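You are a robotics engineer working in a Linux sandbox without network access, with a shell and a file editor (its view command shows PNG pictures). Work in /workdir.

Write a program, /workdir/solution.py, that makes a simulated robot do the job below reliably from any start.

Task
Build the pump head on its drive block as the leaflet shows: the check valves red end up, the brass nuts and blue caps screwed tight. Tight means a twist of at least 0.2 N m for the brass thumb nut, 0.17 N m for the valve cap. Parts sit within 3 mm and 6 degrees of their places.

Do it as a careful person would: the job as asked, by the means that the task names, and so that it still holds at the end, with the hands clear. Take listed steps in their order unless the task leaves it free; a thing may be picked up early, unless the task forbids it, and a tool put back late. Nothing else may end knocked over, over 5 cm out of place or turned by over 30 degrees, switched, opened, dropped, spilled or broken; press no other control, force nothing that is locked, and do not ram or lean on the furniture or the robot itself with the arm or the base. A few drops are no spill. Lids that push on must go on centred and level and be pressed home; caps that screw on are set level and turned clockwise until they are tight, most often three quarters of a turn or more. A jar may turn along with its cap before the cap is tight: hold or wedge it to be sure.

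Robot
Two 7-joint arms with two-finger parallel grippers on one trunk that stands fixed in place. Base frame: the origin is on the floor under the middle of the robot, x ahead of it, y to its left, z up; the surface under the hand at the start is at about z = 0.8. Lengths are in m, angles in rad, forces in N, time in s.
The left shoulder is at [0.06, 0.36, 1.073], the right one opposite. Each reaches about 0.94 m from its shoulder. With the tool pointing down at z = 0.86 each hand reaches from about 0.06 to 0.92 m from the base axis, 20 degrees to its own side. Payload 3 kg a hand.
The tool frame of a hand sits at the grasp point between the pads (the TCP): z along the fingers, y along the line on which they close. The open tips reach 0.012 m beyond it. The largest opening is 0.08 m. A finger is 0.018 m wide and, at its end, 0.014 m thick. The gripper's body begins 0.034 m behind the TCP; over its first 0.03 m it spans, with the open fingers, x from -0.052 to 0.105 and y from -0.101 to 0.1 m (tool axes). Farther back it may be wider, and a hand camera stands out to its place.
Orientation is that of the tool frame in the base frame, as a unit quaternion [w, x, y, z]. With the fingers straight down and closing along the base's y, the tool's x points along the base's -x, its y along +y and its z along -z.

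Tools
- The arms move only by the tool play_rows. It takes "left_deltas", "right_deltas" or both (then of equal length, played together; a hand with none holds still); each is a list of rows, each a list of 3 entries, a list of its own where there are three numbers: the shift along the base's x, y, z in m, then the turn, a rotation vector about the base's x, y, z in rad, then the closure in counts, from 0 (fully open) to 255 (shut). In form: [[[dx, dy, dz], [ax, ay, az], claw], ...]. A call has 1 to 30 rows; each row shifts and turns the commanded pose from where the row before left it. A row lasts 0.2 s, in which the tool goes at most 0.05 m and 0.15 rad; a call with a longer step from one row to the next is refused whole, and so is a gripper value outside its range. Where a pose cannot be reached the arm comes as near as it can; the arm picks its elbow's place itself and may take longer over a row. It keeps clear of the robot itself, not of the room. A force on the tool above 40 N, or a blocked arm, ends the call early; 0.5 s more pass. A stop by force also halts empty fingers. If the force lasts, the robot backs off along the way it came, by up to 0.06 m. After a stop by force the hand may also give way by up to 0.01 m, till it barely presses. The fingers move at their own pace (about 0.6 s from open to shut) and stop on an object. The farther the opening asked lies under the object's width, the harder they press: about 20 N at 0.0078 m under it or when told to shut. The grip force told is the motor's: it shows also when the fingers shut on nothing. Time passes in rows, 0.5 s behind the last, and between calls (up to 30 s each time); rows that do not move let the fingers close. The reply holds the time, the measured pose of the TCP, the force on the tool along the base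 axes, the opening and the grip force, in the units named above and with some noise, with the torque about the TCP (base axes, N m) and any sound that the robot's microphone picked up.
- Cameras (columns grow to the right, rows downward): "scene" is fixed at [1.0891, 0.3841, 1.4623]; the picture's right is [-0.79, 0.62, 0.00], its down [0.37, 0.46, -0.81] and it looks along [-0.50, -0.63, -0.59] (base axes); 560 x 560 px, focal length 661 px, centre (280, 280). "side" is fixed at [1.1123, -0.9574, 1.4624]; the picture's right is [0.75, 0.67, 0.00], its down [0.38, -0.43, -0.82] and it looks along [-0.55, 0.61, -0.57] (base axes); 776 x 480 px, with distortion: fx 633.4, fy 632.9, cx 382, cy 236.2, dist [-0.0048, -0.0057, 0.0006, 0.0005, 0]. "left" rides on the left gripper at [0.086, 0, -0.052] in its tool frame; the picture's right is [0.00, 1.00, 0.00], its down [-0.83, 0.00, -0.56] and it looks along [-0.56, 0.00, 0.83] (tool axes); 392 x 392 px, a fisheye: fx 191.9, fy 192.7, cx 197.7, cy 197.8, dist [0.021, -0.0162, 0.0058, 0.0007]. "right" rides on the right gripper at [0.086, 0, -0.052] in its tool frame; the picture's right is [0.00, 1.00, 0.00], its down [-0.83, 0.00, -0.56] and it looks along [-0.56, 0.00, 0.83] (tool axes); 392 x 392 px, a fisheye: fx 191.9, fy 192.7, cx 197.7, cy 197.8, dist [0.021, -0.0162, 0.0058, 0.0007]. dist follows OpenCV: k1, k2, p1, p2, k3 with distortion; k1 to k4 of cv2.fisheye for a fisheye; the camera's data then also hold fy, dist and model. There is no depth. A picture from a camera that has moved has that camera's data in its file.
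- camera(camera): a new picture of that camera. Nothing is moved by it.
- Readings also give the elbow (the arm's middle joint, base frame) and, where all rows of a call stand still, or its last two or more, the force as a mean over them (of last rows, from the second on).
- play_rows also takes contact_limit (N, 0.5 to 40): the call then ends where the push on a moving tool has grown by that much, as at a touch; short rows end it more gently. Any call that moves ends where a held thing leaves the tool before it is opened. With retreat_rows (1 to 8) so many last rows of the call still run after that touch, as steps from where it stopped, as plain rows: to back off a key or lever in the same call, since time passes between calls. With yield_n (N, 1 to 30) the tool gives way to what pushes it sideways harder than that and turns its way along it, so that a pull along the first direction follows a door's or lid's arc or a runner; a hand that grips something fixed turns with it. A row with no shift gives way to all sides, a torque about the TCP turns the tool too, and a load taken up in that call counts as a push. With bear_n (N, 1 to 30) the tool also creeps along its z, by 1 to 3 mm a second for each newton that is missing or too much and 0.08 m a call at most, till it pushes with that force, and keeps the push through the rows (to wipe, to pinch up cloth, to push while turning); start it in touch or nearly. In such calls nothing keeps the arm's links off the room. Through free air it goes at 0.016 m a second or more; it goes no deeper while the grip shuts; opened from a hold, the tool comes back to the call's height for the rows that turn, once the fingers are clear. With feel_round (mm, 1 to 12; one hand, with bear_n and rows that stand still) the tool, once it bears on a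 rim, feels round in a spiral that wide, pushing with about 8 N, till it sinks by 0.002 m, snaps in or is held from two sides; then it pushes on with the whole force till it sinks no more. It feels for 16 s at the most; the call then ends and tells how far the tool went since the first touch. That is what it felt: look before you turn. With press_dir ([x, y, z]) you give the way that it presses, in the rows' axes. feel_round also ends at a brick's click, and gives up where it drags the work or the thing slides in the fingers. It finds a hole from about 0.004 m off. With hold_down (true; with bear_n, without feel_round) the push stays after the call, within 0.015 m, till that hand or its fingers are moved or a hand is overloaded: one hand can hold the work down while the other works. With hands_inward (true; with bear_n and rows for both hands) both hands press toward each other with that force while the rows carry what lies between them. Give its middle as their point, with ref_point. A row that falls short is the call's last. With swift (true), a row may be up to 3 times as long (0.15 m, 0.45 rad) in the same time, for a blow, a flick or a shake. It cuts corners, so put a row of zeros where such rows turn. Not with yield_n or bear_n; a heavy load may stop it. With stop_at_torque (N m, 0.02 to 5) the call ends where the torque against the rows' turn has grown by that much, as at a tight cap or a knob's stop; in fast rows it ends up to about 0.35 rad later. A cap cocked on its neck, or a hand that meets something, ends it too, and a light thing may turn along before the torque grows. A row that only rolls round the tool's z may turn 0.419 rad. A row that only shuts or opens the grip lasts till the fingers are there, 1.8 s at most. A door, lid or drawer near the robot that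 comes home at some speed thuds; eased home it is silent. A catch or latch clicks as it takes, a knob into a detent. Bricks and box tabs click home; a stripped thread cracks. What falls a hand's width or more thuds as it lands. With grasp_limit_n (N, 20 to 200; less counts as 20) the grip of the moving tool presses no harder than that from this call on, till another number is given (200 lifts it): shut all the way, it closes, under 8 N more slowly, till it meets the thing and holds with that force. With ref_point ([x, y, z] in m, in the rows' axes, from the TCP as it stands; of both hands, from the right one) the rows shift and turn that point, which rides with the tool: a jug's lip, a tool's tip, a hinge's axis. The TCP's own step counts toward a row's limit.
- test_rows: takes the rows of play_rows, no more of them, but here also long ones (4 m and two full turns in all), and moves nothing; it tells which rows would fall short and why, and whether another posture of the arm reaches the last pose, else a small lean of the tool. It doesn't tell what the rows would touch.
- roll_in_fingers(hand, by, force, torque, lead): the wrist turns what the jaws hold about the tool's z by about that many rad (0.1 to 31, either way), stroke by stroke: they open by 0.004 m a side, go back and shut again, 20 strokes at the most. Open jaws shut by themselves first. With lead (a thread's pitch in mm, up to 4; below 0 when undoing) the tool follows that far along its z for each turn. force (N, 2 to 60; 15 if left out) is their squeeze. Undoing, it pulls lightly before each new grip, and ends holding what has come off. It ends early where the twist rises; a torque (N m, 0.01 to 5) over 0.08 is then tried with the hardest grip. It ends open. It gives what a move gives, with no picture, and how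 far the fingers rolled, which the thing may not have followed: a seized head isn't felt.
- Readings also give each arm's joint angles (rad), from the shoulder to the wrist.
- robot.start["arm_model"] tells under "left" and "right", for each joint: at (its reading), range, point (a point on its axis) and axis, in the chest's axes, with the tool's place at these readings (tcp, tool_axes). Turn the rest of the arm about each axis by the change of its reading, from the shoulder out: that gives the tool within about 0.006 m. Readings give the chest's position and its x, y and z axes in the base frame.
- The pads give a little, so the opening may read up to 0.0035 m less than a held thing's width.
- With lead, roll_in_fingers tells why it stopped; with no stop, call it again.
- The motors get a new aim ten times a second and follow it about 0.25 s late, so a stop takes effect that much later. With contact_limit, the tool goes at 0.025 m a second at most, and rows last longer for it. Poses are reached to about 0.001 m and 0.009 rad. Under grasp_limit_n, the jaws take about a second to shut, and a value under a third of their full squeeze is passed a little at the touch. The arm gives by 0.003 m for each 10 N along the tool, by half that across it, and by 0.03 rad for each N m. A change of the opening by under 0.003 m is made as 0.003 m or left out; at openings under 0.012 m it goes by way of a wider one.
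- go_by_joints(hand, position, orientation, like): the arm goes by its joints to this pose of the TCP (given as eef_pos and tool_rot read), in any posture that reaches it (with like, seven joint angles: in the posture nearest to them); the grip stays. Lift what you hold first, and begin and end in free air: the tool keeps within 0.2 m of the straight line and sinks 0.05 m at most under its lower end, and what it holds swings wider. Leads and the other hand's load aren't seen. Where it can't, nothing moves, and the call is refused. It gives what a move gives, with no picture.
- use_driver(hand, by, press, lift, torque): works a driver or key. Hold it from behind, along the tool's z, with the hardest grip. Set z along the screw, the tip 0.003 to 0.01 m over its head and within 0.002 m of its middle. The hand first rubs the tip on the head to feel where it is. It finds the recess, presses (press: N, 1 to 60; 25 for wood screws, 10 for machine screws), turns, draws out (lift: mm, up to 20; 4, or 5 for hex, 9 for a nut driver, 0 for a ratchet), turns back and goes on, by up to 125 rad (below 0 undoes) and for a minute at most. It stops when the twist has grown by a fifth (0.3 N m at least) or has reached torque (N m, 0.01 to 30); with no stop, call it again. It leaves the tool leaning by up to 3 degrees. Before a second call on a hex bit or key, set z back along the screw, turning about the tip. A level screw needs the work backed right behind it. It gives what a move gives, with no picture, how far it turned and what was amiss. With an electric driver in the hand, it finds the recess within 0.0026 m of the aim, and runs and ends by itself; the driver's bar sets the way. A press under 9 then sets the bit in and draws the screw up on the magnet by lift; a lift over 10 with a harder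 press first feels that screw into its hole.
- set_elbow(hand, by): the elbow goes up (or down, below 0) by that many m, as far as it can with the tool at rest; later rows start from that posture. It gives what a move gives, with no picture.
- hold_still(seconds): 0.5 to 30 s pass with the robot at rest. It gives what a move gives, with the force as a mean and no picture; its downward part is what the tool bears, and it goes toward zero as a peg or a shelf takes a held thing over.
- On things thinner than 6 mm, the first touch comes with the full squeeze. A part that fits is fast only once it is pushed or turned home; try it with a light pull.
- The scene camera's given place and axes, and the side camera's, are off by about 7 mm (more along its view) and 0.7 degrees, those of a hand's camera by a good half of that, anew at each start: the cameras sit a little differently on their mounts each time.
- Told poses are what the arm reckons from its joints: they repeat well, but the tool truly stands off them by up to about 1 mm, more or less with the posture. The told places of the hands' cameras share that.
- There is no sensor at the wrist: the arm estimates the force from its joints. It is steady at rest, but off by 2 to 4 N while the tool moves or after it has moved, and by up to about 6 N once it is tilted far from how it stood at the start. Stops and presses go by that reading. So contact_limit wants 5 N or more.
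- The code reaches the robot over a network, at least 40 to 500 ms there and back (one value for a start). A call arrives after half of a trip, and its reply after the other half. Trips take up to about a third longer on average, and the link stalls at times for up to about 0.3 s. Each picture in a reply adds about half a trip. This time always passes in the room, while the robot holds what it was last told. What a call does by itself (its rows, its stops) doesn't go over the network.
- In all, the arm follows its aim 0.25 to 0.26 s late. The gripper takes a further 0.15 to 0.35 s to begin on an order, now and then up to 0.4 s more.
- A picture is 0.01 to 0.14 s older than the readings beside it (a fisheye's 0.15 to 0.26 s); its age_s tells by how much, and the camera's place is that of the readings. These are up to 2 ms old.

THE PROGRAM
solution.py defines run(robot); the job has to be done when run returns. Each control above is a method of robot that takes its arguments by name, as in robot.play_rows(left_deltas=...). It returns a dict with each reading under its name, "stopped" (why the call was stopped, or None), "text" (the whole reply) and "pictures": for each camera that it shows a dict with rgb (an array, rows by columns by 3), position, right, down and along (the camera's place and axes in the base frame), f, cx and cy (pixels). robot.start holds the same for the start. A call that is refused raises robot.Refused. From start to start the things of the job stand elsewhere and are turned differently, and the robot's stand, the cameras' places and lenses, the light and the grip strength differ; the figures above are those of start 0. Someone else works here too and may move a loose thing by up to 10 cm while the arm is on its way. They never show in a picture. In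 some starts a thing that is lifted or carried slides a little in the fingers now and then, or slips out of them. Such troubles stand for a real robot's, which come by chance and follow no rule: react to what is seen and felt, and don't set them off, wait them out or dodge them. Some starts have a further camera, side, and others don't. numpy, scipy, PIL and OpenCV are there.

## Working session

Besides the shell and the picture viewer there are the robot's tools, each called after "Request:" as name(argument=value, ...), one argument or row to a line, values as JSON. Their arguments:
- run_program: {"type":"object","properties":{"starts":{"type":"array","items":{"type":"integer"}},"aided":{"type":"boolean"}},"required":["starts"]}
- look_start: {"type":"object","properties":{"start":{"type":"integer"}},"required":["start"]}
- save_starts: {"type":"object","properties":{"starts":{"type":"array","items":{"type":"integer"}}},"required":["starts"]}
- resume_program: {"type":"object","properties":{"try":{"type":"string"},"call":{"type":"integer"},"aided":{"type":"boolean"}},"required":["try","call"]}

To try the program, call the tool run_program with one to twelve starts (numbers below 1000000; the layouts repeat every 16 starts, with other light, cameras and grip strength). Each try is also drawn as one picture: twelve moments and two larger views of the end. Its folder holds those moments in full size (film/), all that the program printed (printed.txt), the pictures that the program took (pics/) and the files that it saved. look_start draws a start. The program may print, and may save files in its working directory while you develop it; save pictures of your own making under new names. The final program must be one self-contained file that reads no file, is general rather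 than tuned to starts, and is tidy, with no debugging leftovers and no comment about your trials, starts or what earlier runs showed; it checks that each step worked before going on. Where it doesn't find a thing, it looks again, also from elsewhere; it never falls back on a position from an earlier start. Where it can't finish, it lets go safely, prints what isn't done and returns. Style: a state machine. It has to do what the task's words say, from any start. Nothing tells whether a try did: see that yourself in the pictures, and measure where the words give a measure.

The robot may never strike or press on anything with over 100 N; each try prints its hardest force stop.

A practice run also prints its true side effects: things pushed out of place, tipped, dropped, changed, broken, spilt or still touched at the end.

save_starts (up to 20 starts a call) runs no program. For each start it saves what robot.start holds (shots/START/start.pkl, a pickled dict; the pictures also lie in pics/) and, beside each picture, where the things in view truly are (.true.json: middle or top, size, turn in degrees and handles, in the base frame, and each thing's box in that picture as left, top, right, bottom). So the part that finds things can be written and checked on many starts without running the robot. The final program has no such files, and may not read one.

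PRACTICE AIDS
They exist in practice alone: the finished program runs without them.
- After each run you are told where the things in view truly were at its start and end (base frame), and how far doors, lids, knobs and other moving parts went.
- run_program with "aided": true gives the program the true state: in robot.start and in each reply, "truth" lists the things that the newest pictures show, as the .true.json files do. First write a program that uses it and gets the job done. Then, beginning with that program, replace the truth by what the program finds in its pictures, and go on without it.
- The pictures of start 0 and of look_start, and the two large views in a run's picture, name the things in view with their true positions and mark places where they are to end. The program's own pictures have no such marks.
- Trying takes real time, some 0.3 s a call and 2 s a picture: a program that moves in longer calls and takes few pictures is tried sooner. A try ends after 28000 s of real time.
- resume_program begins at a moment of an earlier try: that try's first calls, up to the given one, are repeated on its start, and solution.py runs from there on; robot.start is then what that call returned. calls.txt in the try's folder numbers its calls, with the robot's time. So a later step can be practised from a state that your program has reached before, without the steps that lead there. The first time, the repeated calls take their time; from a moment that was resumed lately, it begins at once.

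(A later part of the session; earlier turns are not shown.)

```bash
cd /workdir && cat src/40_arm*
```

```text
# ---------------------------------------------------------------------------- the arms

FULL_OPENING = 0.08
UPPER_ARM, FOREARM, ELBOW_SET = 0.3266, 0.3928, 0.0825
WRIST_BACK, WRIST_ASIDE = 0.207, 0.088
LINK_RADIUS, ELBOW_RADIUS = 0.058, 0.088
HAND_BOXES = [(np.array(low), np.array(high)) for low, high in (
    ((-0.023, -0.102, -0.055), (0.023, 0.102, -0.034)),  # palm
    ((-0.032, -0.102, -0.155), (0.032, 0.102, -0.055)),  # body
    ((-0.053, -0.019, -0.083), (-0.03, 0.019, -0.045)),  # box at the back
    ((0.068, -0.016, -0.083), (0.106, 0.016, -0.046)),  # camera
    ((0.03, -0.008, -0.1), (0.07, 0.008, -0.068)))]  # camera stalk
CARRY_HEIGHT = BENCH + 0.06
HIGH = BENCH + 0.34
STIFFNESS = 3300  # N for each m that the arm gives along the tool


def pose_of(stance):
    """The tool's pose for a stance: x, y, z, the heading of its camera side, lean and roll.

    The fingers lean toward the camera side, about the line on which they close.
    """
    (x, y, z), (ch, cl, cr), (sh, sl, sr) = stance[:3], map(math.cos, stance[3:]), map(math.sin, stance[3:])
    return np.array([[ch * cl, ch * sl * sr + sh * cr, ch * sl * cr - sh * sr, x],
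                     [sh * cl, sh * sl * sr - ch * cr, sh * sl * cr + ch * sr, y],
                     [sl, -cl * sr, -cl * cr, z],
                     [0, 0, 0, 1]])


def stance_of(pose):
    yaw, pitch, roll = Rotation.from_matrix(pose[:3, :3]).as_euler("ZYX")
    return np.append(pose[:3, 3], [yaw, -pitch, wrap(roll - math.pi)])


def stance_at(point, yaw, lean=0.0, roll=0.0):
    return np.append(point, [yaw, lean, roll])


def stance_with_eye(eye, yaw, lean):
    return stance_at(eye - apply(pose_of(stance_at((0, 0, 0), yaw, lean)), CAMERA_AT), yaw, lean)


def raised(stance, by):
    return stance + [0, 0, by, 0, 0, 0]


def backed(stance, by):
    """The stance drawn back along the fingers."""
    return np.append(apply(pose_of(stance), (0, 0, -by)), stance[3:])


def between(a, b, shift=0.04, turn=0.14):
    """Evenly spaced stances from just after a up to b."""
    yaw, lean, roll = np.abs(b - a)[3:]
    count = max(1, math.ceil(norm(b[:3] - a[:3]) / shift), math.ceil(math.hypot(yaw + roll, lean) / turn))
    return [a + (b - a) * (i + 1) / count for i in range(count)]


@functools.lru_cache(maxsize=50)
def hand_corners(opening):
    return np.vstack([grid_of(*zip(low, high)) for low, high in HAND_BOXES + finger_boxes(opening)])


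def hand_floor(stance, opening):
    """The height of the hand's lowest point."""
    return apply(pose_of(stance), hand_corners(opening))[:, 2].min()


def box_gap(points, low, high):
    beyond = np.maximum(low - points, points - high)
    return norm(np.maximum(beyond, 0)) + np.minimum(beyond.max(-1), 0)


def line_gap(points, a, b):
    along = np.clip((points - a) @ (b - a) / ((b - a) @ (b - a)), 0, 1)
    return norm(points - a - along[:, None] * (b - a))


class Arm:
    """One arm: its reach, its room to move, its moves, its grip and its camera."""

    def __init__(self, robot, side, readings):
        self.robot, self.side, self.readings = robot, side, readings
        model = robot.start["arm_model"][side]
        self.shoulder = np.add(robot.start["chest position"], model["point"][0])
        self.outward = math.copysign(1, self.shoulder[1])
        sign = math.copysign(1, np.dot(model["axis"][6], model["tool_axes"][2]))
        self.roll_range = sorted(sign * limit for limit in model["range"][6])
        self.mount = Mount()
        self.aim = self.pose
        self.claw = 0
        self.held, self.hold = None, None

    # Readings

    def reading(self, name):
        return self.readings[f"{self.side}_{name}"]

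    @property
    def pose(self):
        turn = Rotation.from_quat(np.roll(self.reading("tool_rot"), -1))
        return frame(self.reading("eef_pos"), turn.as_rotvec())

    @property
    def stance(self):
        return stance_of(self.aim)

    @property
    def opening(self):
        return self.reading("grip_width")

    @property
    def grips(self):
        """Whether the fingers press on something between them."""
        return self.opening > 0.002 and self.reading("gripper_force") > 5

    @property
    def force(self):
        return np.array(self.reading("force"))

    @property
    def push(self):
        """The force with which the tool bears down."""
        return self.force[2]

    def call(self, control, **arguments):
        reply = getattr(self.robot, control)(**arguments)
        self.readings.update(reply)
        if self.held:
            self.held.pose = self.pose @ self.hold
            if not self.grips:
                raise Trouble(f"the {self.held.shape.name} has left the fingers")
        return reply

    def look(self):
        picture = self.call("camera", camera=self.side)["pictures"][self.side]
        return View(picture, self.mount, self.pose, self.opening, self.held)

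    def viewpoint(self, target, cloud, yaw, lean, slant, distance, yaw_cost=0.5):
        """The clear stance nearest to a wish: to see `target` from so far, at such a slant."""
        grid = grid_of(yaw + np.arange(-12, 12) * math.tau / 24, {lean, -0.25, 0.0, 0.3, 0.6},
                       {slant, -0.6, -0.3, 0.0, 0.3, 0.6, 0.9}, distance * np.array([1, 1.2, 1.5, 1.9, 2.4]))
        off_centre = grid[:, 2] + grid[:, 1] - CAMERA_SLANT
        grid = grid[(off_centre > -0.68) & (off_centre < 0.35)]
        cost = np.abs(grid - [yaw, lean, slant, distance]) @ [yaw_cost, 1.0, 1.0, 1.5 / distance]
        for yaw, lean, slant, distance in grid[np.argsort(cost)]:
            eye = target + distance * (math.sin(slant) * heading(yaw) + math.cos(slant) * UP)
            if norm(eye - self.shoulder) < 1.0:
                stance = stance_with_eye(eye, yaw, lean)
                if self.can_take(stance, cloud, 0.085):
                    return stance
        return None

    # Reach and room

    def posture(self, pose):
        """Wrist, elbow, stretch to spare and the wrist's angle to spare, with the elbow up."""
        axis = pose[:3, 2]
        hub = pose[:3, 3] - WRIST_BACK * axis
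        inward = back = unit(self.shoulder - hub)
        for _ in range(3):
            aside = back + 0.6 * inward
            aside = unit(aside - (aside @ axis) * axis)
            wrist = hub + WRIST_ASIDE * aside
            span = math.dist(wrist, self.shoulder)
            ahead = (wrist - self.shoulder) / span
            above = unit(UP - ahead[2] * ahead)
            out = (span ** 2 + UPPER_ARM ** 2 - FOREARM ** 2) / (2 * span)
            elbow = self.shoulder + out * ahead + math.sqrt(max(UPPER_ARM ** 2 - out ** 2, 0)) * above
            back = unit(elbow + ELBOW_SET * above - wrist)
        low, high = self.roll_range
        roll = math.atan2(-aside @ pose[:3, 1], aside @ pose[:3, 0])
        bend = math.atan2(back @ aside, -back @ axis)
        return (wrist, elbow, min(UPPER_ARM + FOREARM - span, span - 0.24),
                min((high - low) / 2 - abs(wrap(roll - (high + low) / 2)), bend + 0.3))

    def easy_yaw(self, point):
        """The heading of the camera side with which the wrist is in the middle of its range."""
        return bearing(point, self.shoulder) - sum(self.roll_range) / 2

    def turn_to(self, yaw):
        """How far the upright tool has to turn to a heading, the way round that the wrist allows."""
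        easy = self.easy_yaw(self.stance[:3])
        return wrap(yaw - easy) - wrap(self.stance[3] - easy)

    def spare_reach(self, stance):
        """How much farther the arm could stretch here; below 0 where it can't take the stance."""
        _, _, stretch, angle = self.posture(pose_of(stance))
        return stretch if angle > 0.12 else -1.0

    def room(self, stance, cloud, opening, load=True):
        """The least gap from the arm (and its load) to a cloud of points."""
        pose = pose_of(stance)
        low, high = np.array(HAND_BOXES + finger_boxes(opening)).transpose(1, 0, 2)
        local = (cloud - pose[:3, 3]) @ pose[:3, :3]
        local = local[box_gap(local, low.min(0), high.max(0)) < (0.07 if self.held else 0.02)]
        gaps = [box_gap(local[:, None], low, high).min(initial=0.02)]
        if self.held and load:
            shape, inside = self.held.shape, apply(inverse(self.hold), local)
            gaps.append(box_gap(inside, shape.low, shape.high).min(initial=0.03) - 0.01)
        wrist, elbow, _, _ = self.posture(pose)
        tall = cloud[cloud[:, 2] > min(wrist[2], pose[2, 3] - 0.15 * pose[2, 2]) - 0.1]
        cheek = wrist - self.outward * 0.09 * unit(np.cross(pose[:3, 2], wrist - pose[:3, 3]))
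        for a, b in ((apply(pose, (0, 0, -0.15)), apply(pose, (0, 0, -0.24))),
                     (wrist, cheek), (cheek, elbow), ((wrist + elbow) / 2, elbow)):
            gaps.append(line_gap(tall, a, b).min(initial=1.0) - LINK_RADIUS)
        across = 0.05 * unit(np.cross(UP, elbow - self.shoulder))
        for a, b in ((elbow - across, elbow + across), (self.shoulder + 0.12 * UP, elbow)):
            gaps.append(line_gap(tall, a, b).min(initial=1.0) - ELBOW_RADIUS)
        return min(gaps)

    def is_clear(self, stance, cloud, gap, over_bench=0.011):
        return (hand_floor(stance, self.opening) > BENCH + over_bench
                and self.room(stance, cloud, self.opening) > gap)

    def can_take(self, stance, cloud, over_bench=0.012):
        return self.spare_reach(stance) > 0.004 and self.is_clear(stance, cloud, 0.012, over_bench)

    def holding(self, part, hold, width):
        """A stand-in for this arm with a part in its fingers, to plan with."""
        arm = copy.copy(self)
        arm.readings = {**self.readings, f"{self.side}_grip_width": width}
        arm.held, arm.hold = part, hold
        return arm

    def lowest_point(self, stance):
        """The height of the finger tips, or of the load's underside."""
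        tips = stance[2] - 0.015
        if not self.held:
            return tips
        return min(tips, apply(pose_of(stance) @ self.hold, self.held.shape.cloud)[:, 2].min())

    # Moves

    def rows(self, stances):
        poses = [self.aim] + [pose_of(stance) for stance in stances]
        return {f"{self.side}_deltas": [
            [(b[:3, 3] - a[:3, 3]).tolist(), turn_between(a, b).tolist(), self.claw]
            for a, b in zip(poses, poses[1:])]}

    def play(self, stances, **options):
        """Plays rows through the stances.  Returns why the robot stopped early, or None."""
        for first in range(0, len(stances), 30):
            batch = stances[first:first + 30]
            reply = self.call("play_rows", **self.rows(batch), **options)
            if reply["stopped"] or "out of reach" in reply["text"]:
                self.aim = self.pose
                return reply["stopped"] or "out of reach"
            self.aim = pose_of(batch[-1])
        return None

    def glide(self, stances):
        """Goes through stances in free air, and comes to rest at the last."""
        for _ in range(3):
            stop = self.play(stances + stances[-1:] * 2)
            if stop:
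                raise Trouble(f"the {self.side} arm did not get through ({stop})")
            if norm(self.pose[:3, 3] - stances[-1][:3]) < 0.002:
                return
            self.aim = self.pose
            stances = self.line_to(stances[-1])
        raise Trouble(f"the {self.side} arm fell short")

    def line_to(self, goal, step=0.02):
        start = self.stance
        return between(start, np.append(goal[:3], start[3:] + wrap(goal[3:] - start[3:])), step)

    def lifted(self, stance, height):
        """The stance raised to carry its load over the bench, and on to a height if in reach."""
        stance = raised(stance, max(0.0, CARRY_HEIGHT - self.lowest_point(stance)))
        while stance[2] < height and self.spare_reach(raised(stance, 0.01)) > 0.002:
            stance = raised(stance, 0.01)
        return stance

    def routes(self, start, goal):
        """Ways to a goal, the plainest first: up, across (perhaps by a further point) and down."""
        turn = wrap(goal[3] - start[3])
        middle = (start[:2] + goal[:2]) / 2
        inward = unit(self.shoulder[:2] - middle)
        detours = [middle + inward * a + inward[::-1] * [b, -b] for a, b in (
            (0, 0), (0.1, 0), (-0.1, 0), (0.1, 0.15), (0.1, -0.15), (-0.15, 0.15), (-0.15, -0.15))]
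        for height in BENCH + np.array([0, 0.1, 0.13, 0.16, 0.2, 0.25, 0.3, 0.35, 0.4]):
            ends = [(self.lifted(start, height), self.lifted(end, height), end) for end in (
                goal + [0, 0, 0, start[3] + by - goal[3], 0, 0]
                for by in (turn, turn - math.copysign(math.tau, turn)))]
            yield from ends
            if height > BENCH + 0.15:
                for (first, last, end), detour, share in itertools.product(ends, detours, (1, 0, 0.5)):
                    turned = (first + share * (last - first))[3:]
                    yield first, np.concatenate([detour, [height], turned]), last, end

    def clear_ways(self, start, goal, cloud, most=None):
        """The routes to a goal that are within reach and clear of the cloud, row by row."""
        for first, *further, end in itertools.islice(self.routes(start, goal), most):
            legs = zip([first] + further, further)
            across = [first] + [s for a, b in legs for s in between(a, b, 0.02, 0.1)]
            upward = between(start, first, 0.02)[1:] + between(across[-1], end, 0.02)
            if (all(self.spare_reach(s) > 0.001 for s in across + upward)
                    and all(self.is_clear(s, cloud, 0.01) for s in across)
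                    and all(self.room(s, cloud, self.opening, False) > 0 for s in upward)):
                corners, way = [start, first] + further + [end], []
                for a, b in zip(corners, corners[1:]):
                    if norm(b - a) > 1e-4:
                        brisk = norm((b - a)[:2]) > 1e-4 and not self.held
                        way += between(a, b, 0.04 if brisk else 0.024) + [b]
                yield way or [end]

    def try_travel(self, goal, cloud):
        """Goes to a stance by a clear way.  Tells whether there was one."""
        for way in itertools.islice(self.clear_ways(self.stance, goal, cloud), 12):
            if "every row is in reach" in self.robot.test_rows(**self.rows(thinned(np.array(way), 30)))["text"]:
                self.glide(way)
                sag = self.posture(self.pose)[1][2] - self.reading("elbow")[2]
                if sag > 0.04:
                    self.call("set_elbow", hand=self.side, by=float(sag))
                return True
        return False

    def travel(self, goal, cloud):
        if not self.try_travel(goal, cloud):
            raise Trouble(f"the {self.side} arm has no clear way")

    def settle(self, goal):
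        """Trims the pose in free air.  The arm ignores tiny steps, so each goes by a small hop."""
        target = pose_of(goal)
        self.play(self.line_to(goal))
        for _ in range(3):
            miss, twist = self.pose[:3, 3] - goal[:3], turn_between(target, self.pose)
            if norm(miss * [1, 1, 0.4]) < 0.0005 and norm(twist * [0.5, 0.5, 1]) < 0.004:
                return
            self.aim = nudged(target, 0.7 * miss, 0.7 * twist)
            self.play([goal + [0, 0, 0.003, 0.02, 0, 0], goal])

    def feel_toward(self, goal, step=0.004, limit=7):
        """Goes straight to a stance close by, till it touches.  Returns how far it fell short."""
        short = norm(self.pose[:3, 3] - goal[:3])
        for attempt in range(4):
            stop = self.play(self.line_to(goal, step), contact_limit=limit)
            before, short = short, norm(self.pose[:3, 3] - goal[:3])
            if not stop or short < 0.0015 or (attempt and short > before - 0.001):
                break
            step = 0.002
        return short

    def feel_round(self):
        """Bears down lightly and feels for the hole under the load."""
        stop = self.play([self.stance] * 3, bear_n=8, press_dir=[0, 0, -1], feel_round=3)
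        self.aim = self.pose if stop else nudged(self.pose, -UP * max(0.0, self.push) / STIFFNESS)

    def press(self, force):
        """Goes down step by step till it bears with about that force, giving way to the side."""
        unloaded = self.force
        for _ in range(10):
            missing = min(force - self.push, 12)
            if missing < 2.5:
                return
            aside = 0.6 * (self.force - unloaded)[:2] * (self.push > 5)
            if self.play([self.stance + np.array([*aside, -missing, 0, 0, 0]) / STIFFNESS]):
                break
        raise Trouble(f"the {self.side} hand could not press as it should")

    def rise(self, by):
        self.glide(between(self.stance, raised(self.stance, by), 0.015))

    def roll_by(self, angle, lift=0.0, step=0.35, **options):
        """Turns the upright tool on the spot.  Tells whether a twist stopped it."""
        stop = self.play(between(self.stance, self.stance + [0, 0, lift, angle, 0, 0], turn=step), **options)
        if stop and "torque" not in stop:
            raise Trouble(f"the {self.side} wrist did not get round ({stop})")
        return bool(stop)

    def roll_to(self, goal):
        """Turns the empty hand on the spot and then shifts it a little, to a stance."""
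        self.roll_by(self.turn_to(goal[3]))
        if norm(self.pose[:3, 3] - self.aim[:3, 3]) > 0.0012:
            self.aim = self.pose
        self.play(self.line_to(goal, 0.01))

    def open_to(self, opening):
        self.claw = int(np.clip(round(255 * (1 - opening / FULL_OPENING)), 0, 255))
        self.play([self.stance])

    def open_wide(self, cloud):
        """Opens the fingers all the way, at a height where they have the room."""
        if self.claw:
            by = next((by for by in np.arange(0, 0.2, 0.01)
                       if self.room(raised(self.stance, by), cloud, FULL_OPENING) > 0.005), 0.2)
            if by:
                self.rise(by)
            self.open_to(FULL_OPENING)

    def take(self, part, hold):
        self.held, self.hold, part.held = part, hold, True

    def give_up(self):
        """Notes that the load is no longer carried."""
        if self.held:
            self.held.held, self.held = False, None

    def release(self, opening):
        self.give_up()
        self.open_to(opening)
```

```bash
cd /workdir && cat src/60_job.py | sed -n 1,360p
```

```text
# ---------------------------------------------------------------------------- the job

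ON_BLOCK = np.array([0.0006, 0.0006, 0.0004, 0.001, 0.001, 0.007])
SEATED = np.array([0.001, 0.001, 0.003, 0.002, 0.002, 0.01])
IN_HAND = np.array([0.0002, 0.0006, 0.0002, 0.002, 0.004, 0.003])
SLID = np.array([0.0003, 0.0006, 0.002, 0.002, 0.004, 0.003])
SWUNG = np.array([0.0003, 0.0006, 0.002, 0.002, 0.05, 0.003])
BASE_PLAY = 0.0005
OVERHEAD = 0.13
ASIDE = 0.4  # how far the leaflet is slid out of the way
MOST_TRIES, MOST_ROUNDS = 24, 6

# Places of the left camera over the bench (mirrored for the right one), high up and lower down.
HIGH_LOOKS = ((0.45, 0.5, math.pi), (0.45, 0.15, math.pi), (0.72, 0.15, -1.57), (0.72, 0.5, -1.57))
LOW_LOOKS = ((0.48, 0.1), (0.66, 0.1), (0.85, 0.1), (0.85, 0.33), (0.66, 0.33), (0.48, 0.33),
             (0.52, 0.56), (0.78, 0.56))
# Looks at the block: heading against the way out from the shoulder, lean, slant and distance.
BLOCK_LOOKS = ((-1.57, 0, 0.55, 0.17), (3.14, 0, 0.55, 0.17), (3.14, 0.4, 0, 0.17),
               (3.14, -0.3, 0.8, 0.2), (1.57, 0, 0, 0.14), (1.57, 0, 0.55, 0.17))


def find_slide(shape, hold, down, views):
    """The pose that best explains the views, of a part that may have slid down between the pads.

    A part that is not round may also have swung about them.
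    """
    finds = []
    for by, swing in grid_of((0.002, 0.005, 0.008), (0,) if shape.is_round else (-0.12, 0, 0.12)):
        thing = Thing(shape, nudged(hold, by * down, (0, swing, 0), PAD * UP))
        fit([thing], views, SLID if shape.is_round else SWUNG, 4)
        finds.append(Find(support(thing, views), thing))
    return ranked(finds)[0]


class Job:
    """The state machine.  Each state is a method that returns the next state."""

    def __init__(self, robot):
        self.robot = robot
        readings = dict(robot.start)
        self.arms = [Arm(robot, side, readings) for side in ("left", "right")]
        self.arm = self.builder = None
        self.scene = Scene()
        self.survey_views = []
        self.steps = [(fitting, x) for fitting in FITTINGS for x in fitting.places]
        self.fitting = self.x = self.part = self.grasp = self.spot = self.turn = self.facing = None
        self.lost_at = self.leaflet_home = None
        self.offset = np.zeros(3)
        self.gaps, self.failures = [], []
        self.tries = 0

    def run(self):
        state = self.survey
        while state:
            try:
                state = state()
            except Exception as trouble:
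                note("error", trouble)
                print(f"{state.__name__}: {trouble}")
                self.tries += 1
                state = self.recover
            if state and self.tries > MOST_TRIES:
                state = self.finish

    # Where things belong

    def place_at(self, height, turn=0.0):
        """The pose of the present part over its place, with its foot so high on the block."""
        return nudged(self.scene.block.pose @ upright(self.x, 0, height, turn), self.offset)

    def holding_at(self, pose):
        return stance_of(pose @ inverse(self.arm.hold))

    def foot_height(self):
        return self.part.pose[2, 3] - self.scene.block.pose[2, 3]

    # Looking

    def nearest_arm(self, point):
        return min(self.arms, key=lambda arm: norm(arm.shoulder - point))

    def use(self, arm):
        """Makes this the working arm, with the other one out of its way."""
        if self.arm not in (arm, None):
            self.park(self.arm)
        self.arm = arm

    def park(self, arm):
        side = math.copysign(0.55, arm.shoulder[1])
        arm.travel(stance_at((0.46, side, HIGH + 0.04), math.pi), self.scene.cloud())

    def look_at(self, target, yaw=None, lean=0.3, slant=0.0, distance=0.24):
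        """A view of a point, from as near to the wish as the arm can get; none if it can't."""
        arm, cloud = self.arm, self.scene.cloud()
        wish = (arm.stance[3], lean, slant, distance, 0.1) if yaw is None else (yaw, lean, slant, distance)
        stance = arm.viewpoint(target, cloud, *wish)
        return [arm.look()] if stance is not None and arm.try_travel(stance, cloud) else []

    def views_about(self, stance):
        """Views from both sides of a stance and then from the stance itself, where the arm ends."""
        arm, cloud = self.arm, self.scene.cloud()
        while not arm.is_clear(stance, cloud, 0.011, 0.012) and stance[2] < HIGH:
            stance = raised(stance, 0.005)
        ahead, aside = heading(stance[3] + np.array([0, math.pi / 2]))
        views = []
        for a, b, c in ((-0.06, 0.04, 0), (-0.06, -0.04, 0), (-0.06, 0, 0.02), (0, 0.06, 0),
                        (0, -0.06, 0), (0.04, 0.04, 0), (0.04, -0.04, 0), (0, 0, 0.05)):
            other = np.append(stance[:3] + a * ahead + b * aside + c * UP, stance[3:])
            if len(views) < 2 and arm.can_take(other, cloud) and arm.try_travel(other, cloud):
                views.append(self.look())
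        arm.travel(stance, cloud)
        return views + [self.look()]

    def look(self):
        """A view from where the arm stands, with a check on any load."""
        view = self.arm.look()
        if self.arm.held:
            self.check_hold(view)
        return view

    def has_width(self):
        """Whether the fingers stand as far apart as the planned grasp needs."""
        return self.arm.grips and (self.grasp.skew or abs(self.arm.opening - self.grasp.width) < 0.0035)

    def check_hold(self, view):
        """Makes sure that the part is still in the fingers, and follows it if it has slid."""
        arm = self.arm
        if not self.has_width():
            raise Trouble(f"the {self.part.shape.name} is not in the fingers")
        views = [view.in_hand()]
        kept = Thing(self.part.shape, arm.hold)
        fit([kept], views, IN_HAND, reach=3)
        note("hold", kept, views)
        merit, slid = find_slide(self.part.shape, arm.hold, -arm.pose[2, :3], views)
        note("slide", merit, slid, kept, views)
        moved = norm(apply(slid.pose, slid.shape.cloud) - kept.cloud()).max()
        if merit < support(kept, views) + 0.1 or moved < 0.0015:
            return kept.pose
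        print(f"the {self.part.shape.name} has slid in the fingers")
        arm.hold = slid.pose
        self.part.pose = arm.pose @ arm.hold
        return slid.pose

    def lose(self, thing):
        print(f"the {thing.shape.name} is not where it was")
        self.lost_at = thing.middle
        self.tries += 1
        return self.search

    # Planning

    def ways_to_fit(self, hold, gap=0.002):
        fitting, builder = self.fitting, self.builder
        return placings(builder, Thing(fitting.shape, self.place_at(fitting.stop)), hold,
                        self.scene.cloud(self.part), fitting.width + 0.009, OVERHEAD - fitting.stop,
                        builder.easy_yaw(self.scene.block.middle), gap)

    @contextlib.contextmanager
    def trying(self, stance):
        """Notes a stance as failed, unless the hand gets through with it."""
        self.failures.append(stance)
        yield
        self.failures.pop()

    def has_failed(self, stance):
        """Whether the hand has already failed to get into much the same stance."""
        return any(norm(stance[:3] - other[:3]) < 0.05 and norm(wrap(stance[3:] - other[3:])) < 0.1
                   for other in self.failures)

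    def direct_grasp(self, part, cloud, slants, gap):
        """The plainest grasp from which the builder can fit a standing part, or None."""
        for grasp in grasps(self.builder, part, self.fitting, slants) if part.tilt < 0.05 else ():
            if (grasp.cost < 0.5 and grasp.width == self.fitting.width and not self.has_failed(grasp.stance)
                    and is_free(grasp, cloud, gap) and next(self.ways_to_fit(grasp.hold), None) is not None):
                return grasp
        return None

    def grasps_to_lay(self, arm, part, cloud, tilt, care, manner):
        """The free grasps from which an arm can lay a part on the bench at a tilt."""
        options = grasps(arm, part, self.fitting, SLANTS if part.tilt < 0.05 else LEANING, manner)
        return (grasp for grasp in options if not self.has_failed(grasp.stance)
                and way_to_lay(part.shape, grasp, tilt, care) and is_free(grasp, cloud, manner.gap))

    def is_handy(self, part, cloud):
        """Whether the builder could fit a part from its pose, or else raise it by a quarter turn."""
        if part.tilt < 0.05:
            return self.direct_grasp(part, cloud, PLUMB, 0.01) is not None
        tilt = LYING if part.tilt > 2.8 else 0.0
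        return any(self.grasps_to_lay(self.builder, part, cloud, tilt, 1.0, ROOMY._replace(gap=0.01)))

    def find_spot(self, grasp, tilt, care=1.0):
        """A handy spot of the bench to which a grasp can bring the part, at a tilt; or None."""
        shape, cloud = self.fitting.shape, self.scene.cloud(self.part)
        way = way_to_lay(shape, grasp, tilt, care)
        if way is None:
            return None
        arm, hold = grasp.arm.holding(self.part, grasp.hold, grasp.width), inverse(pose_of(way.stance)) @ way.pose
        room = 0.07 if tilt == 0 and abs(way.stance[4]) < 0.6 else 0.12
        free = itertools.islice(free_spots(Thing(shape, way.pose), self.builder, cloud, room), 400)
        poses = (pose @ upright(0, 0, 0, turn) for pose in free for turn in itertools.islice(
            placings(arm, Thing(shape, pose), hold, cloud, grasp.width + PLAY, 0.07, grasp.stance[3], 0.008), 1))
        spots = (Spot(pose, stance_of(pose @ inverse(hold))) for pose in itertools.islice(poses, 150))
        handy = (spot for spot in spots
                 if not self.has_failed(spot.stance) and self.is_handy(Thing(shape, spot.pose), cloud))
        return next((spot for spot in itertools.islice(handy, 0, 40, 4)
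                     if next(arm.clear_ways(grasp.stance, spot.stance, cloud, 12), None)), None)

    def plan_shift(self, tilt, care, manner):
        """Looks for a grasp and a spot with which to lay the part down at a tilt.  Tells if it found them."""
        cloud = self.scene.cloud()
        options = [grasp for arm in self.arms for grasp in itertools.islice(
            self.grasps_to_lay(arm, self.part, cloud, tilt, care, manner), 4)]
        for self.grasp in sorted(options, key=lambda g: g.cost + 0.3 * (g.arm is not self.builder)):
            self.spot = self.find_spot(self.grasp, tilt, care)
            if self.spot:
                return True
        return False

    # States: finding the things

    def survey(self):
        """Looks over the bench from high up, for the block and the leaflet."""
        self.arm, self.survey_views = None, []
        for arm in self.arms:
            arm.rise(arm.lifted(arm.stance, HIGH)[2] - arm.stance[2])
            self.park(arm)
        shift = 0.05 * heading(2.4 * self.tries) * bool(self.tries)
        for arm in self.arms:
            self.use(arm)
            side = math.copysign(1, arm.shoulder[1])
            for x, y, yaw in HIGH_LOOKS:
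                stance = stance_with_eye(shift + (x, side * y, 0), side * yaw, 0.3)
                if arm.try_travel(raised(stance, HIGH - stance[2]), NOTHING):
                    self.survey_views.append(arm.look())
        self.scene.find_landmarks(self.survey_views)
        return self.calibrate

    def calibrate(self):
        """Looks at the block from all round with each camera."""
        block = self.scene.block
        self.survey_views = []
        for arm in reversed(self.arms):
            self.use(arm)
            top = apply(block.pose, (0, 0, 0.05))
            outward = bearing(arm.shoulder, top)
            views = [view for yaw, *wish in BLOCK_LOOKS for view in self.look_at(top, outward + yaw, *wish)]
            if len(views) < 3 or not self.scene.calibrate(block, views):
                raise Trouble(f"the {arm.side} camera does not agree with the drive block")
            self.survey_views += views
        self.builder = self.nearest_arm(block.middle)
        return self.sweep

    def sweep(self):
        """Looks over the whole bench from lower down, and takes stock of the parts."""
        views, self.survey_views = self.survey_views, []
        shift = 0.05 * heading(2.4 * self.tries) * bool(self.tries)
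        for arm in sorted(self.arms, key=lambda arm: arm is not self.arm):
            self.use(arm)
            arm.open_wide(self.scene.cloud())
            for x, y in LOW_LOOKS:
                views += self.look_at(shift + (x, math.copysign(y, arm.shoulder[1]), BENCH))
        if self.tries > MOST_TRIES / 2:
            self.scene.illusions.clear()
        self.scene.check_stock(views, WORK_AREA)
        self.scene.take_stock(views, WORK_AREA)
        if self.scene.missing() and self.tries < 2:
            self.tries += 1
            return self.sweep
        return self.choose

    def search(self):
        """Looks around the place where something went astray."""
        centre = np.append(self.lost_at[:2], BENCH)
        if not self.arm.held:
            if norm(centre - self.arm.shoulder) > 0.9:
                self.use(self.nearest_arm(centre))
            self.arm.open_wide(self.scene.cloud())
        views = self.look_at(centre, distance=0.2)
        for angle in np.arange(4) * math.pi / 2 + 0.8 * self.tries:
            views += self.look_at(centre + 0.08 * heading(angle), distance=0.2)
        self.scene.check_stock(views, around(centre, 0.12))
        self.scene.take_stock(views, around(centre, 0.2))
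        return self.choose

    def examine(self):
        """Looks from all round at a part that may have fallen, to be sure of it and of how it lies."""
        part = self.part
        self.use(self.nearest_arm(part.middle))
        self.arm.open_wide(self.scene.cloud())
        views = [view for yaw in yaw_of(part.pose) + ALL_ROUND[::6]
                 for view in self.look_at(part.middle, yaw, 0.0, 0.55, 0.16)]
        self.scene.forget(part)
        known = list(self.scene.things)
        self.scene.take_stock(views, around(part.middle, 0.03 + part.shape.radius))
        found = [thing for thing in self.scene.others(*known) if thing.shape is part.shape]
        for thing in found:
            thing.doubtful = norm(thing.middle - part.middle) > 0.03
        if all(thing.doubtful for thing in found):
            self.scene.illusions.append(part)
            return self.lose(part)
        return self.choose

    # States: fetching a part

    def choose(self):
        """Goes on with the present step, or takes up the next."""
        if not self.steps:
            return self.return_leaflet if self.leaflet_offset() > 0.02 else self.finish
        if self.arm.held:
            return self.carry
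        if self.part and self.part.fitted:
            return self.inspect
        self.fitting, self.x = self.steps[0]
        for self.part in self.loose_parts():
            if self.part.doubtful:
                return self.examine
        if self.loose_parts():
            return self.plan
        print(f"no {self.fitting.shape.name} is known")
        self.tries += 3
        return self.sweep

    def loose_parts(self):
        """The parts of the present kind that are yet to be fitted, the handiest first."""
        loose = [thing for thing in self.scene.all_of(self.fitting.shape) if not thing.fitted]
        return sorted(loose, key=lambda thing: norm(thing.middle - self.scene.block.middle))

    def plan(self):
        """Finds a grasp from which a part can be fitted, else one to stand it up or bring it nearer."""
        cloud, self.spot = self.scene.cloud(), None
        for self.part in self.loose_parts():
            self.grasp = self.direct_grasp(self.part, cloud, PLUMB if self.fitting.pitch else NEAR_PLUMB, 0.004)
            if self.grasp:
                return self.approach
        for self.part in self.loose_parts():
            if any(self.plan_shift(tilt, care, manner)
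                   for manner in (ROOMY, SNUG) for tilt in no_worse(self.part) for care in (0.4, 1.0)):
                return self.approach
            if self.part.tilt > 0.6 and self.plan_shift(self.part.tilt, 1.0, SKEW):
                return self.approach
        in_the_way = norm(self.scene.leaflet.middle - self.builder.shoulder) < 0.55
        return self.move_leaflet if in_the_way and self.leaflet_offset() < ASIDE / 2 else self.drag

    def approach(self):
        """Goes over the part and measures it from close by."""
        self.use(self.grasp.arm)
        self.arm.open_wide(self.scene.cloud())
        part, before = self.part, self.part.pose
        with self.trying(self.grasp.stance):
            views = self.views_about(raised(self.grasp.stance, 0.055))
        if not self.scene.measure(part, views):
            return self.lose(part)
        self.grasp = self.grasp._replace(
            stance=stance_of(part.pose @ inverse(before) @ pose_of(self.grasp.stance)))
        return self.pick

    def pick(self):
        """Grips the part and lifts it."""
        arm, part, (_, _, stance, hold, _, opening, _) = self.arm, self.part, self.grasp
```

```bash
cd /workdir && cat src/60_job.py | sed -n 360,700p
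```

```text
        arm, part, (_, _, stance, hold, _, opening, _) = self.arm, self.part, self.grasp
        with self.trying(stance):
            arm.open_to(opening)
            arm.glide(arm.line_to(raised(stance, 0.04)))
            unloaded = arm.push
            if arm.feel_toward(stance, 0.005) > 0.004:
                raise Trouble(f"something is in the way of the {part.shape.name}")
            arm.settle(stance)
            if arm.push > unloaded + 6:
                arm.rise(0.002)
            view = arm.look()
            note("between", part, view)
            if support(part, [view], self.scene.others()) < 0.2:
                raise Trouble(f"the {part.shape.name} is not between the fingers")
            arm.open_to(0)
            if not self.has_width():
                raise Trouble(f"the fingers did not shut on the {part.shape.name}")
        miss = apply(inverse(pose_of(stance)), arm.pose[:3, 3])
        arm.take(part, nudged(hold, -miss * [1, 0, 1]))
        arm.rise(0.025)
        arm.hold[1, 3] = self.check_hold(arm.look())[1, 3]
        return self.carry if self.spot is None else self.set_down

    def set_down(self):
        """Puts the part down on its free spot of the bench, feeling for the touch."""
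        arm, part, (pose, stance) = self.arm, self.part, self.spot
        with self.trying(stance):
            arm.travel(raised(stance, 0.02), self.scene.cloud())
        opening = min(arm.opening + PLAY, FULL_OPENING)
        arm.feel_toward(over_floor(raised(stance, -0.1), opening), 0.002, 6)
        arm.release(opening)
        part.pose = pose
        if abs(stance[5]) > 0.3:
            arm.glide(arm.line_to(backed(arm.stance, 0.04), 0.005))
        arm.rise(0.05)
        self.tries += 1
        if abs(stance[5]) > 0.3:
            self.lost_at = part.middle
            return self.search
        return self.plan

    def drag(self):
        """Draws a part that no hand can grip toward the robot, under the finger tips."""
        part = self.part
        if part.shape not in (PLATE, HEAD) and part.tilt < 1:
            raise Trouble(f"no hand can get at the {part.shape.name}")
        self.use(self.nearest_arm(part.middle))
        arm = self.arm
        arm.open_wide(self.scene.cloud())
        cloud = self.scene.cloud(part)
        views = self.views_about(raised(drag_way(arm, part, cloud)[0], 0.06))
        if not self.scene.measure(part, views):
            return self.lose(part)
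        first, *way = drag_way(arm, part, cloud)
        arm.open_to(0)
        arm.travel(raised(first, 0.015), self.scene.cloud())
        arm.press(12)
        sunk = arm.stance[2] - first[2]
        note("drag", first, way[-1], sunk, arm.push)
        arm.play([raised(stance, sunk) for stance in way for _ in range(2)])
        note("dragged", arm.push)
        arm.rise(0.04)
        part.pose = nudged(part.pose, (way[-1] - first)[:3])
        self.lost_at = part.middle
        self.tries += 2
        return self.search

    # States: making way for the elbow

    def leaflet_offset(self):
        if self.leaflet_home is None:
            return 0.0
        return norm((self.scene.leaflet.pose - self.leaflet_home)[:2, 3])

    def locate_leaflet(self):
        leaflet = self.scene.leaflet
        inward = -math.copysign(1, leaflet.middle[1])
        views = [view for x, y, z in ((0.08, 0.2, -0.1), (0.08, 0.05, -0.1), (0.0, 0.2, 0.0))
                 for view in self.look_at(leaflet.middle + (x, inward * y, z), distance=0.33)]
        note("views", views)
        leaflet.pose = find_leaflet(views, around(leaflet.middle, 0.35)).pose

    def slide_leaflet(self, offset):
        """Pinches the leaflet's inner edge, and slides it along the bench to an offset from home."""
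        leaflet = self.scene.leaflet
        self.use(self.nearest_arm(leaflet.middle))
        arm = self.arm
        arm.open_wide(self.scene.cloud())
        self.locate_leaflet()
        if self.leaflet_home is None:
            self.leaflet_home = leaflet.pose
        first, *way = leaflet_way(arm, leaflet, self.leaflet_home, offset, self.scene.cloud(leaflet))
        arm.open_to(PINCH_OPENING)
        arm.travel(backed(first, 0.05), self.scene.cloud())
        if arm.feel_toward(first, 0.005) < 0.004:
            arm.open_to(0)
            hold = inverse(arm.pose) @ leaflet.pose
            note("pinch", first, arm.opening, arm.reading("force"))
            stop = arm.play(way, contact_limit=14)
            note("slid", stop, arm.opening, arm.reading("force"))
            leaflet.pose = arm.pose @ hold
            arm.open_to(PINCH_OPENING)
        arm.glide(arm.line_to(backed(arm.stance, 0.05), 0.01))
        self.locate_leaflet()
        note("leaflet at", leaflet, self.leaflet_offset())

    def move_leaflet(self):
        """Slides the leaflet aside, for the elbow can't stretch over it."""
        self.slide_leaflet(ASIDE)
        self.tries += 1
        return self.plan

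    def return_leaflet(self):
        """Slides the leaflet back to where it stood."""
        self.slide_leaflet(0.0)
        self.tries += 2
        return self.choose

    # States: fitting a part

    def carry(self):
        """Brings the part over its place, and measures the place from there."""
        self.turn = next(self.ways_to_fit(self.arm.hold, 0.0), None)
        if self.turn is None:
            raise Trouble("the hand has no room at the block")
        height = max(OVERHEAD, self.fitting.entry + 0.022)
        views = self.views_about(self.holding_at(self.place_at(height, self.turn)))
        return self.insert if self.measure_place(views) else self.lose(self.scene.block)

    def measure_place(self, views):
        """Refines the block's pose, and finds where the part's base lies within its play."""
        if not self.scene.measure(self.scene.block, views):
            return False
        base, self.offset = self.scene.all_of(self.fitting.base)[0], np.zeros(3)
        if base.fitted:
            merit, found = try_guess(base.shape, base.pose, views, self.scene.others(base), ON_BLOCK)
            place = self.place_at(self.fitting.seat)[:3, 3]
            shift = (apply(found.pose @ inverse(base.pose), place) - place) * [1, 1, 0]
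            note("offset", merit, shift)
            if merit > SEEN:
                self.offset = unit(shift) * min(norm(shift), BASE_PLAY)
        return True

    def insert(self):
        """Lowers the part onto its place; where it catches on a rim, it feels for the hole."""
        arm, fitting = self.arm, self.fitting
        over, home = (self.holding_at(self.place_at(height, self.turn))
                      for height in (fitting.entry + 0.004, fitting.stop))
        if arm.feel_toward(over, 0.005) > 0.004:
            raise Trouble("something is in the way over the block")
        arm.settle(over)
        hold = arm.hold
        view = self.look()
        note("over", self.scene.block, view)
        if arm.hold is not hold:
            self.tries += 1
            return self.carry
        arm.feel_toward(home, 0.003)
        note("insert", self.foot_height(), arm.push)
        for attempt in range(4):
            if self.foot_height() < fitting.stop + (0.0007 if fitting.pitch and not attempt else 0.0018):
                self.gaps = []
                return self.let_go
            arm.feel_round()
            note("felt", self.foot_height(), arm.push)
        raise Trouble(f"the {self.part.shape.name} does not go in")

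    def let_go(self):
        """Leaves the part on its place; a threaded one gets a first turn, so that it takes hold."""
        arm, fitting, part = self.arm, self.fitting, self.part
        if fitting.pitch:
            low, _ = self.sector(arm.stance, 0.0)
            arm.roll_by(np.clip(arm.turn_to(low), -1.2, 0))
        arm.release(fitting.width + 0.009)
        self.facing = arm.stance[3]
        part.pose, part.fitted = self.place_at(fitting.stop, self.turn), True
        part.fast = not fitting.pitch and part.shape is not LINK
        return self.inspect

    def inspect(self):
        """Checks by sight how the part sits at its place, and whether it has to go further down."""
        self.use(self.builder)
        arm, fitting, part = self.arm, self.fitting, self.part
        arm.rise(0.03)
        arm.open_wide(self.scene.cloud())
        over = self.place_at(fitting.seat + fitting.grip + 0.05)[:3, 3]
        views = self.views_about(stance_at(over, self.facing))
        if not self.measure_place(views):
            return self.lose(self.scene.block)
        seat = self.place_at(fitting.seat, self.turn)
        merit, found = ranked(
            try_guess(part.shape, nudged(seat, by * UP), views, self.scene.others(part), SEATED, 5.0)
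            for by in np.linspace(0, max(fitting.stop - fitting.seat, 0.004), 3))[0]
        *aside, proud = (found.pose - seat)[:3, 3]
        note("seated", merit, (found.pose - seat)[:3, 3], views)
        if merit < SEEN or norm(aside) > 0.003 or proud < -0.002:
            part.fitted = False
            return self.lose(part)
        if (proud > 0.002 or not part.fast) and len(self.gaps) < MOST_ROUNDS:
            part.pose = nudged(seat, proud * UP)
            return self.screw if fitting.pitch else self.push_home
        if proud > 0.003:
            raise Trouble(f"the {part.shape.name} does not go down to its seat")
        part.pose = nudged(seat, -self.offset)
        self.steps.pop(0)
        self.part, self.failures, self.tries = None, [], 0
        return self.choose

    def sector(self, stance, sink):
        cloud = self.scene.cloud(self.part)
        return clear_sector(self.arm, stance, sink, cloud, self.fitting.width + SNUG_PLAY)

    def screw(self):
        """Turns the part down its thread, stroke by stroke, and on against its seat."""
        arm, fitting, part = self.arm, self.fitting, self.part
        seated = self.place_at(fitting.seat + fitting.grip)[:3, 3]
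        proud = max(0.0, self.foot_height() - fitting.seat)
        to_turn = math.tau * (proud / fitting.pitch + 0.7)
        low, high = self.sector(stance_at(seated + proud * UP, arm.stance[3]), proud)
        note("sector", low, high, seated, proud)
        if high - low < 0.4:
            raise Trouble(f"the hand has no room to turn the {part.shape.name}")
        while to_turn > 0:
            arm.open_to(fitting.width + SNUG_PLAY)
            arm.roll_to(stance_at(seated + proud * UP, high))
            arm.open_to(0)
            if abs(arm.opening - fitting.width) > 0.0035:
                raise Trouble(f"the {part.shape.name} is not on its thread")
            angle = min(high - low, max(to_turn, 0.5))
            sink = min(proud, fitting.pitch * angle / math.tau)
            arm.roll_by(-angle, -sink)
            proud, to_turn = proud - sink, to_turn - angle
            note("stroke", arm.push)
        arm.open_to(fitting.width + SNUG_PLAY)
        return self.tighten

    def bear_on_top(self, yaw, force):
        """Presses the finger tips on the part's top.  Returns the gap that is left to its seat."""
        arm, fitting = self.arm, self.fitting
        seated = self.place_at(fitting.seat + fitting.top + TIPS)[:3, 3]
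        over = stance_at(seated + (fitting.stop - fitting.seat + 0.003) * UP, yaw)
        arm.rise(max(0.0, over[2] - arm.stance[2]))
        arm.roll_to(raised(over, arm.stance[2] - over[2]))
        arm.open_to(fitting.tips)
        arm.settle(over)
        arm.press(force)
        gap = arm.pose[2, 3] - seated[2]
        if gap < -0.0025:
            raise Trouble(f"the {self.part.shape.name} is not felt where it should be")
        self.part.pose = self.place_at(fitting.seat + gap, self.turn)
        return gap

    def tighten(self):
        """Twists the part under the finger tips, which pass on more than the pads do.

        It is tight when it takes the twist, and a whole round has brought it no lower.
        """
        arm, fitting = self.arm, self.fitting
        low, high = self.sector(arm.stance, 0.0)
        end = max(low, high - 1.2)
        self.gaps.append(self.bear_on_top(high, 26))
        felt = arm.roll_by(arm.turn_to(end), step=0.07, stop_at_torque=fitting.twist + 0.03)
        note("twist", self.gaps[-1], arm.push, felt)
        if felt:
            self.bear_on_top(high, 26)
            arm.roll_by(arm.turn_to(end), step=0.07)
        note("twisted", arm.push)
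        arm.rise(0.02)
        earlier, latest = [math.inf, *self.gaps][-2:]
        self.part.fast = felt and latest < 0.0015 and earlier - latest < 0.0003
        return self.inspect if self.part.fast or len(self.gaps) % 3 == 0 else self.screw

    def push_home(self):
        """Presses the part onto its seat."""
        self.gaps.append(self.bear_on_top(self.arm.stance[3], 32))
        note("push", self.gaps[-1], self.arm.push)
        self.part.fast = self.gaps[-1] < 0.0015
        return self.inspect

    # States: trouble, and the end

    def recover(self):
        """Gets the hand clear after a setback, puts down what it holds, and looks again."""
        for arm in self.arms:
            arm.aim = arm.pose
        if self.builder is None:
            return self.survey
        arm = self.arm
        if arm.held and arm.grips:
            if not self.has_width():
                # It may hang by its very top.
                top = arm.held.cloud()[:, 2].max() - apply(arm.pose, PAD * UP)[2]
                arm.hold = nudged(arm.hold, -top * arm.pose[2, :3])
            grasp = Grasp(0.0, arm, arm.stance, arm.hold, arm.opening, arm.opening + SNUG_PLAY, False)
            self.spot = next(filter(None, (self.find_spot(grasp, tilt) for tilt in no_worse(arm.held))), None)
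            if self.spot is None:
                raise Trouble(f"there is no room to put the {arm.held.shape.name} down")
            return self.set_down
        self.back_off()
        if self.part is None:
            return self.sweep
        self.lost_at = self.part.middle
        return self.search

    def back_off(self):
        """Lets go of what the fingers grip, and lifts the hand."""
        arm = self.arm
        if arm.held:
            self.scene.forget(arm.held)
            arm.give_up()
        if arm.grips:
            arm.open_to(arm.opening + 0.009)
        arm.rise(arm.lifted(arm.stance, min(arm.stance[2] + 0.05, HIGH))[2] - arm.stance[2])

    def finish(self):
        """Takes the hands away, and tells what is not done."""
        arm = self.arm = self.arm or self.arms[0]
        try:
            if arm.held and arm.grips:
                arm.feel_toward(raised(arm.stance, BENCH - arm.lowest_point(arm.stance)))
            self.back_off()
            self.park(arm)
        except (Trouble, self.robot.Refused) as trouble:
            print(f"finish: {trouble}")
        for fitting, _ in self.steps:
            print(f"not done: a {fitting.shape.name} is not fitted")
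        for thing in self.scene.things:
            if thing.fitted and not thing.fast:
                print(f"not done: a {thing.shape.name} was not felt to be fast")
        if not self.steps:
            print("all parts are fitted")


def run(robot):
    Job(robot).run()
```

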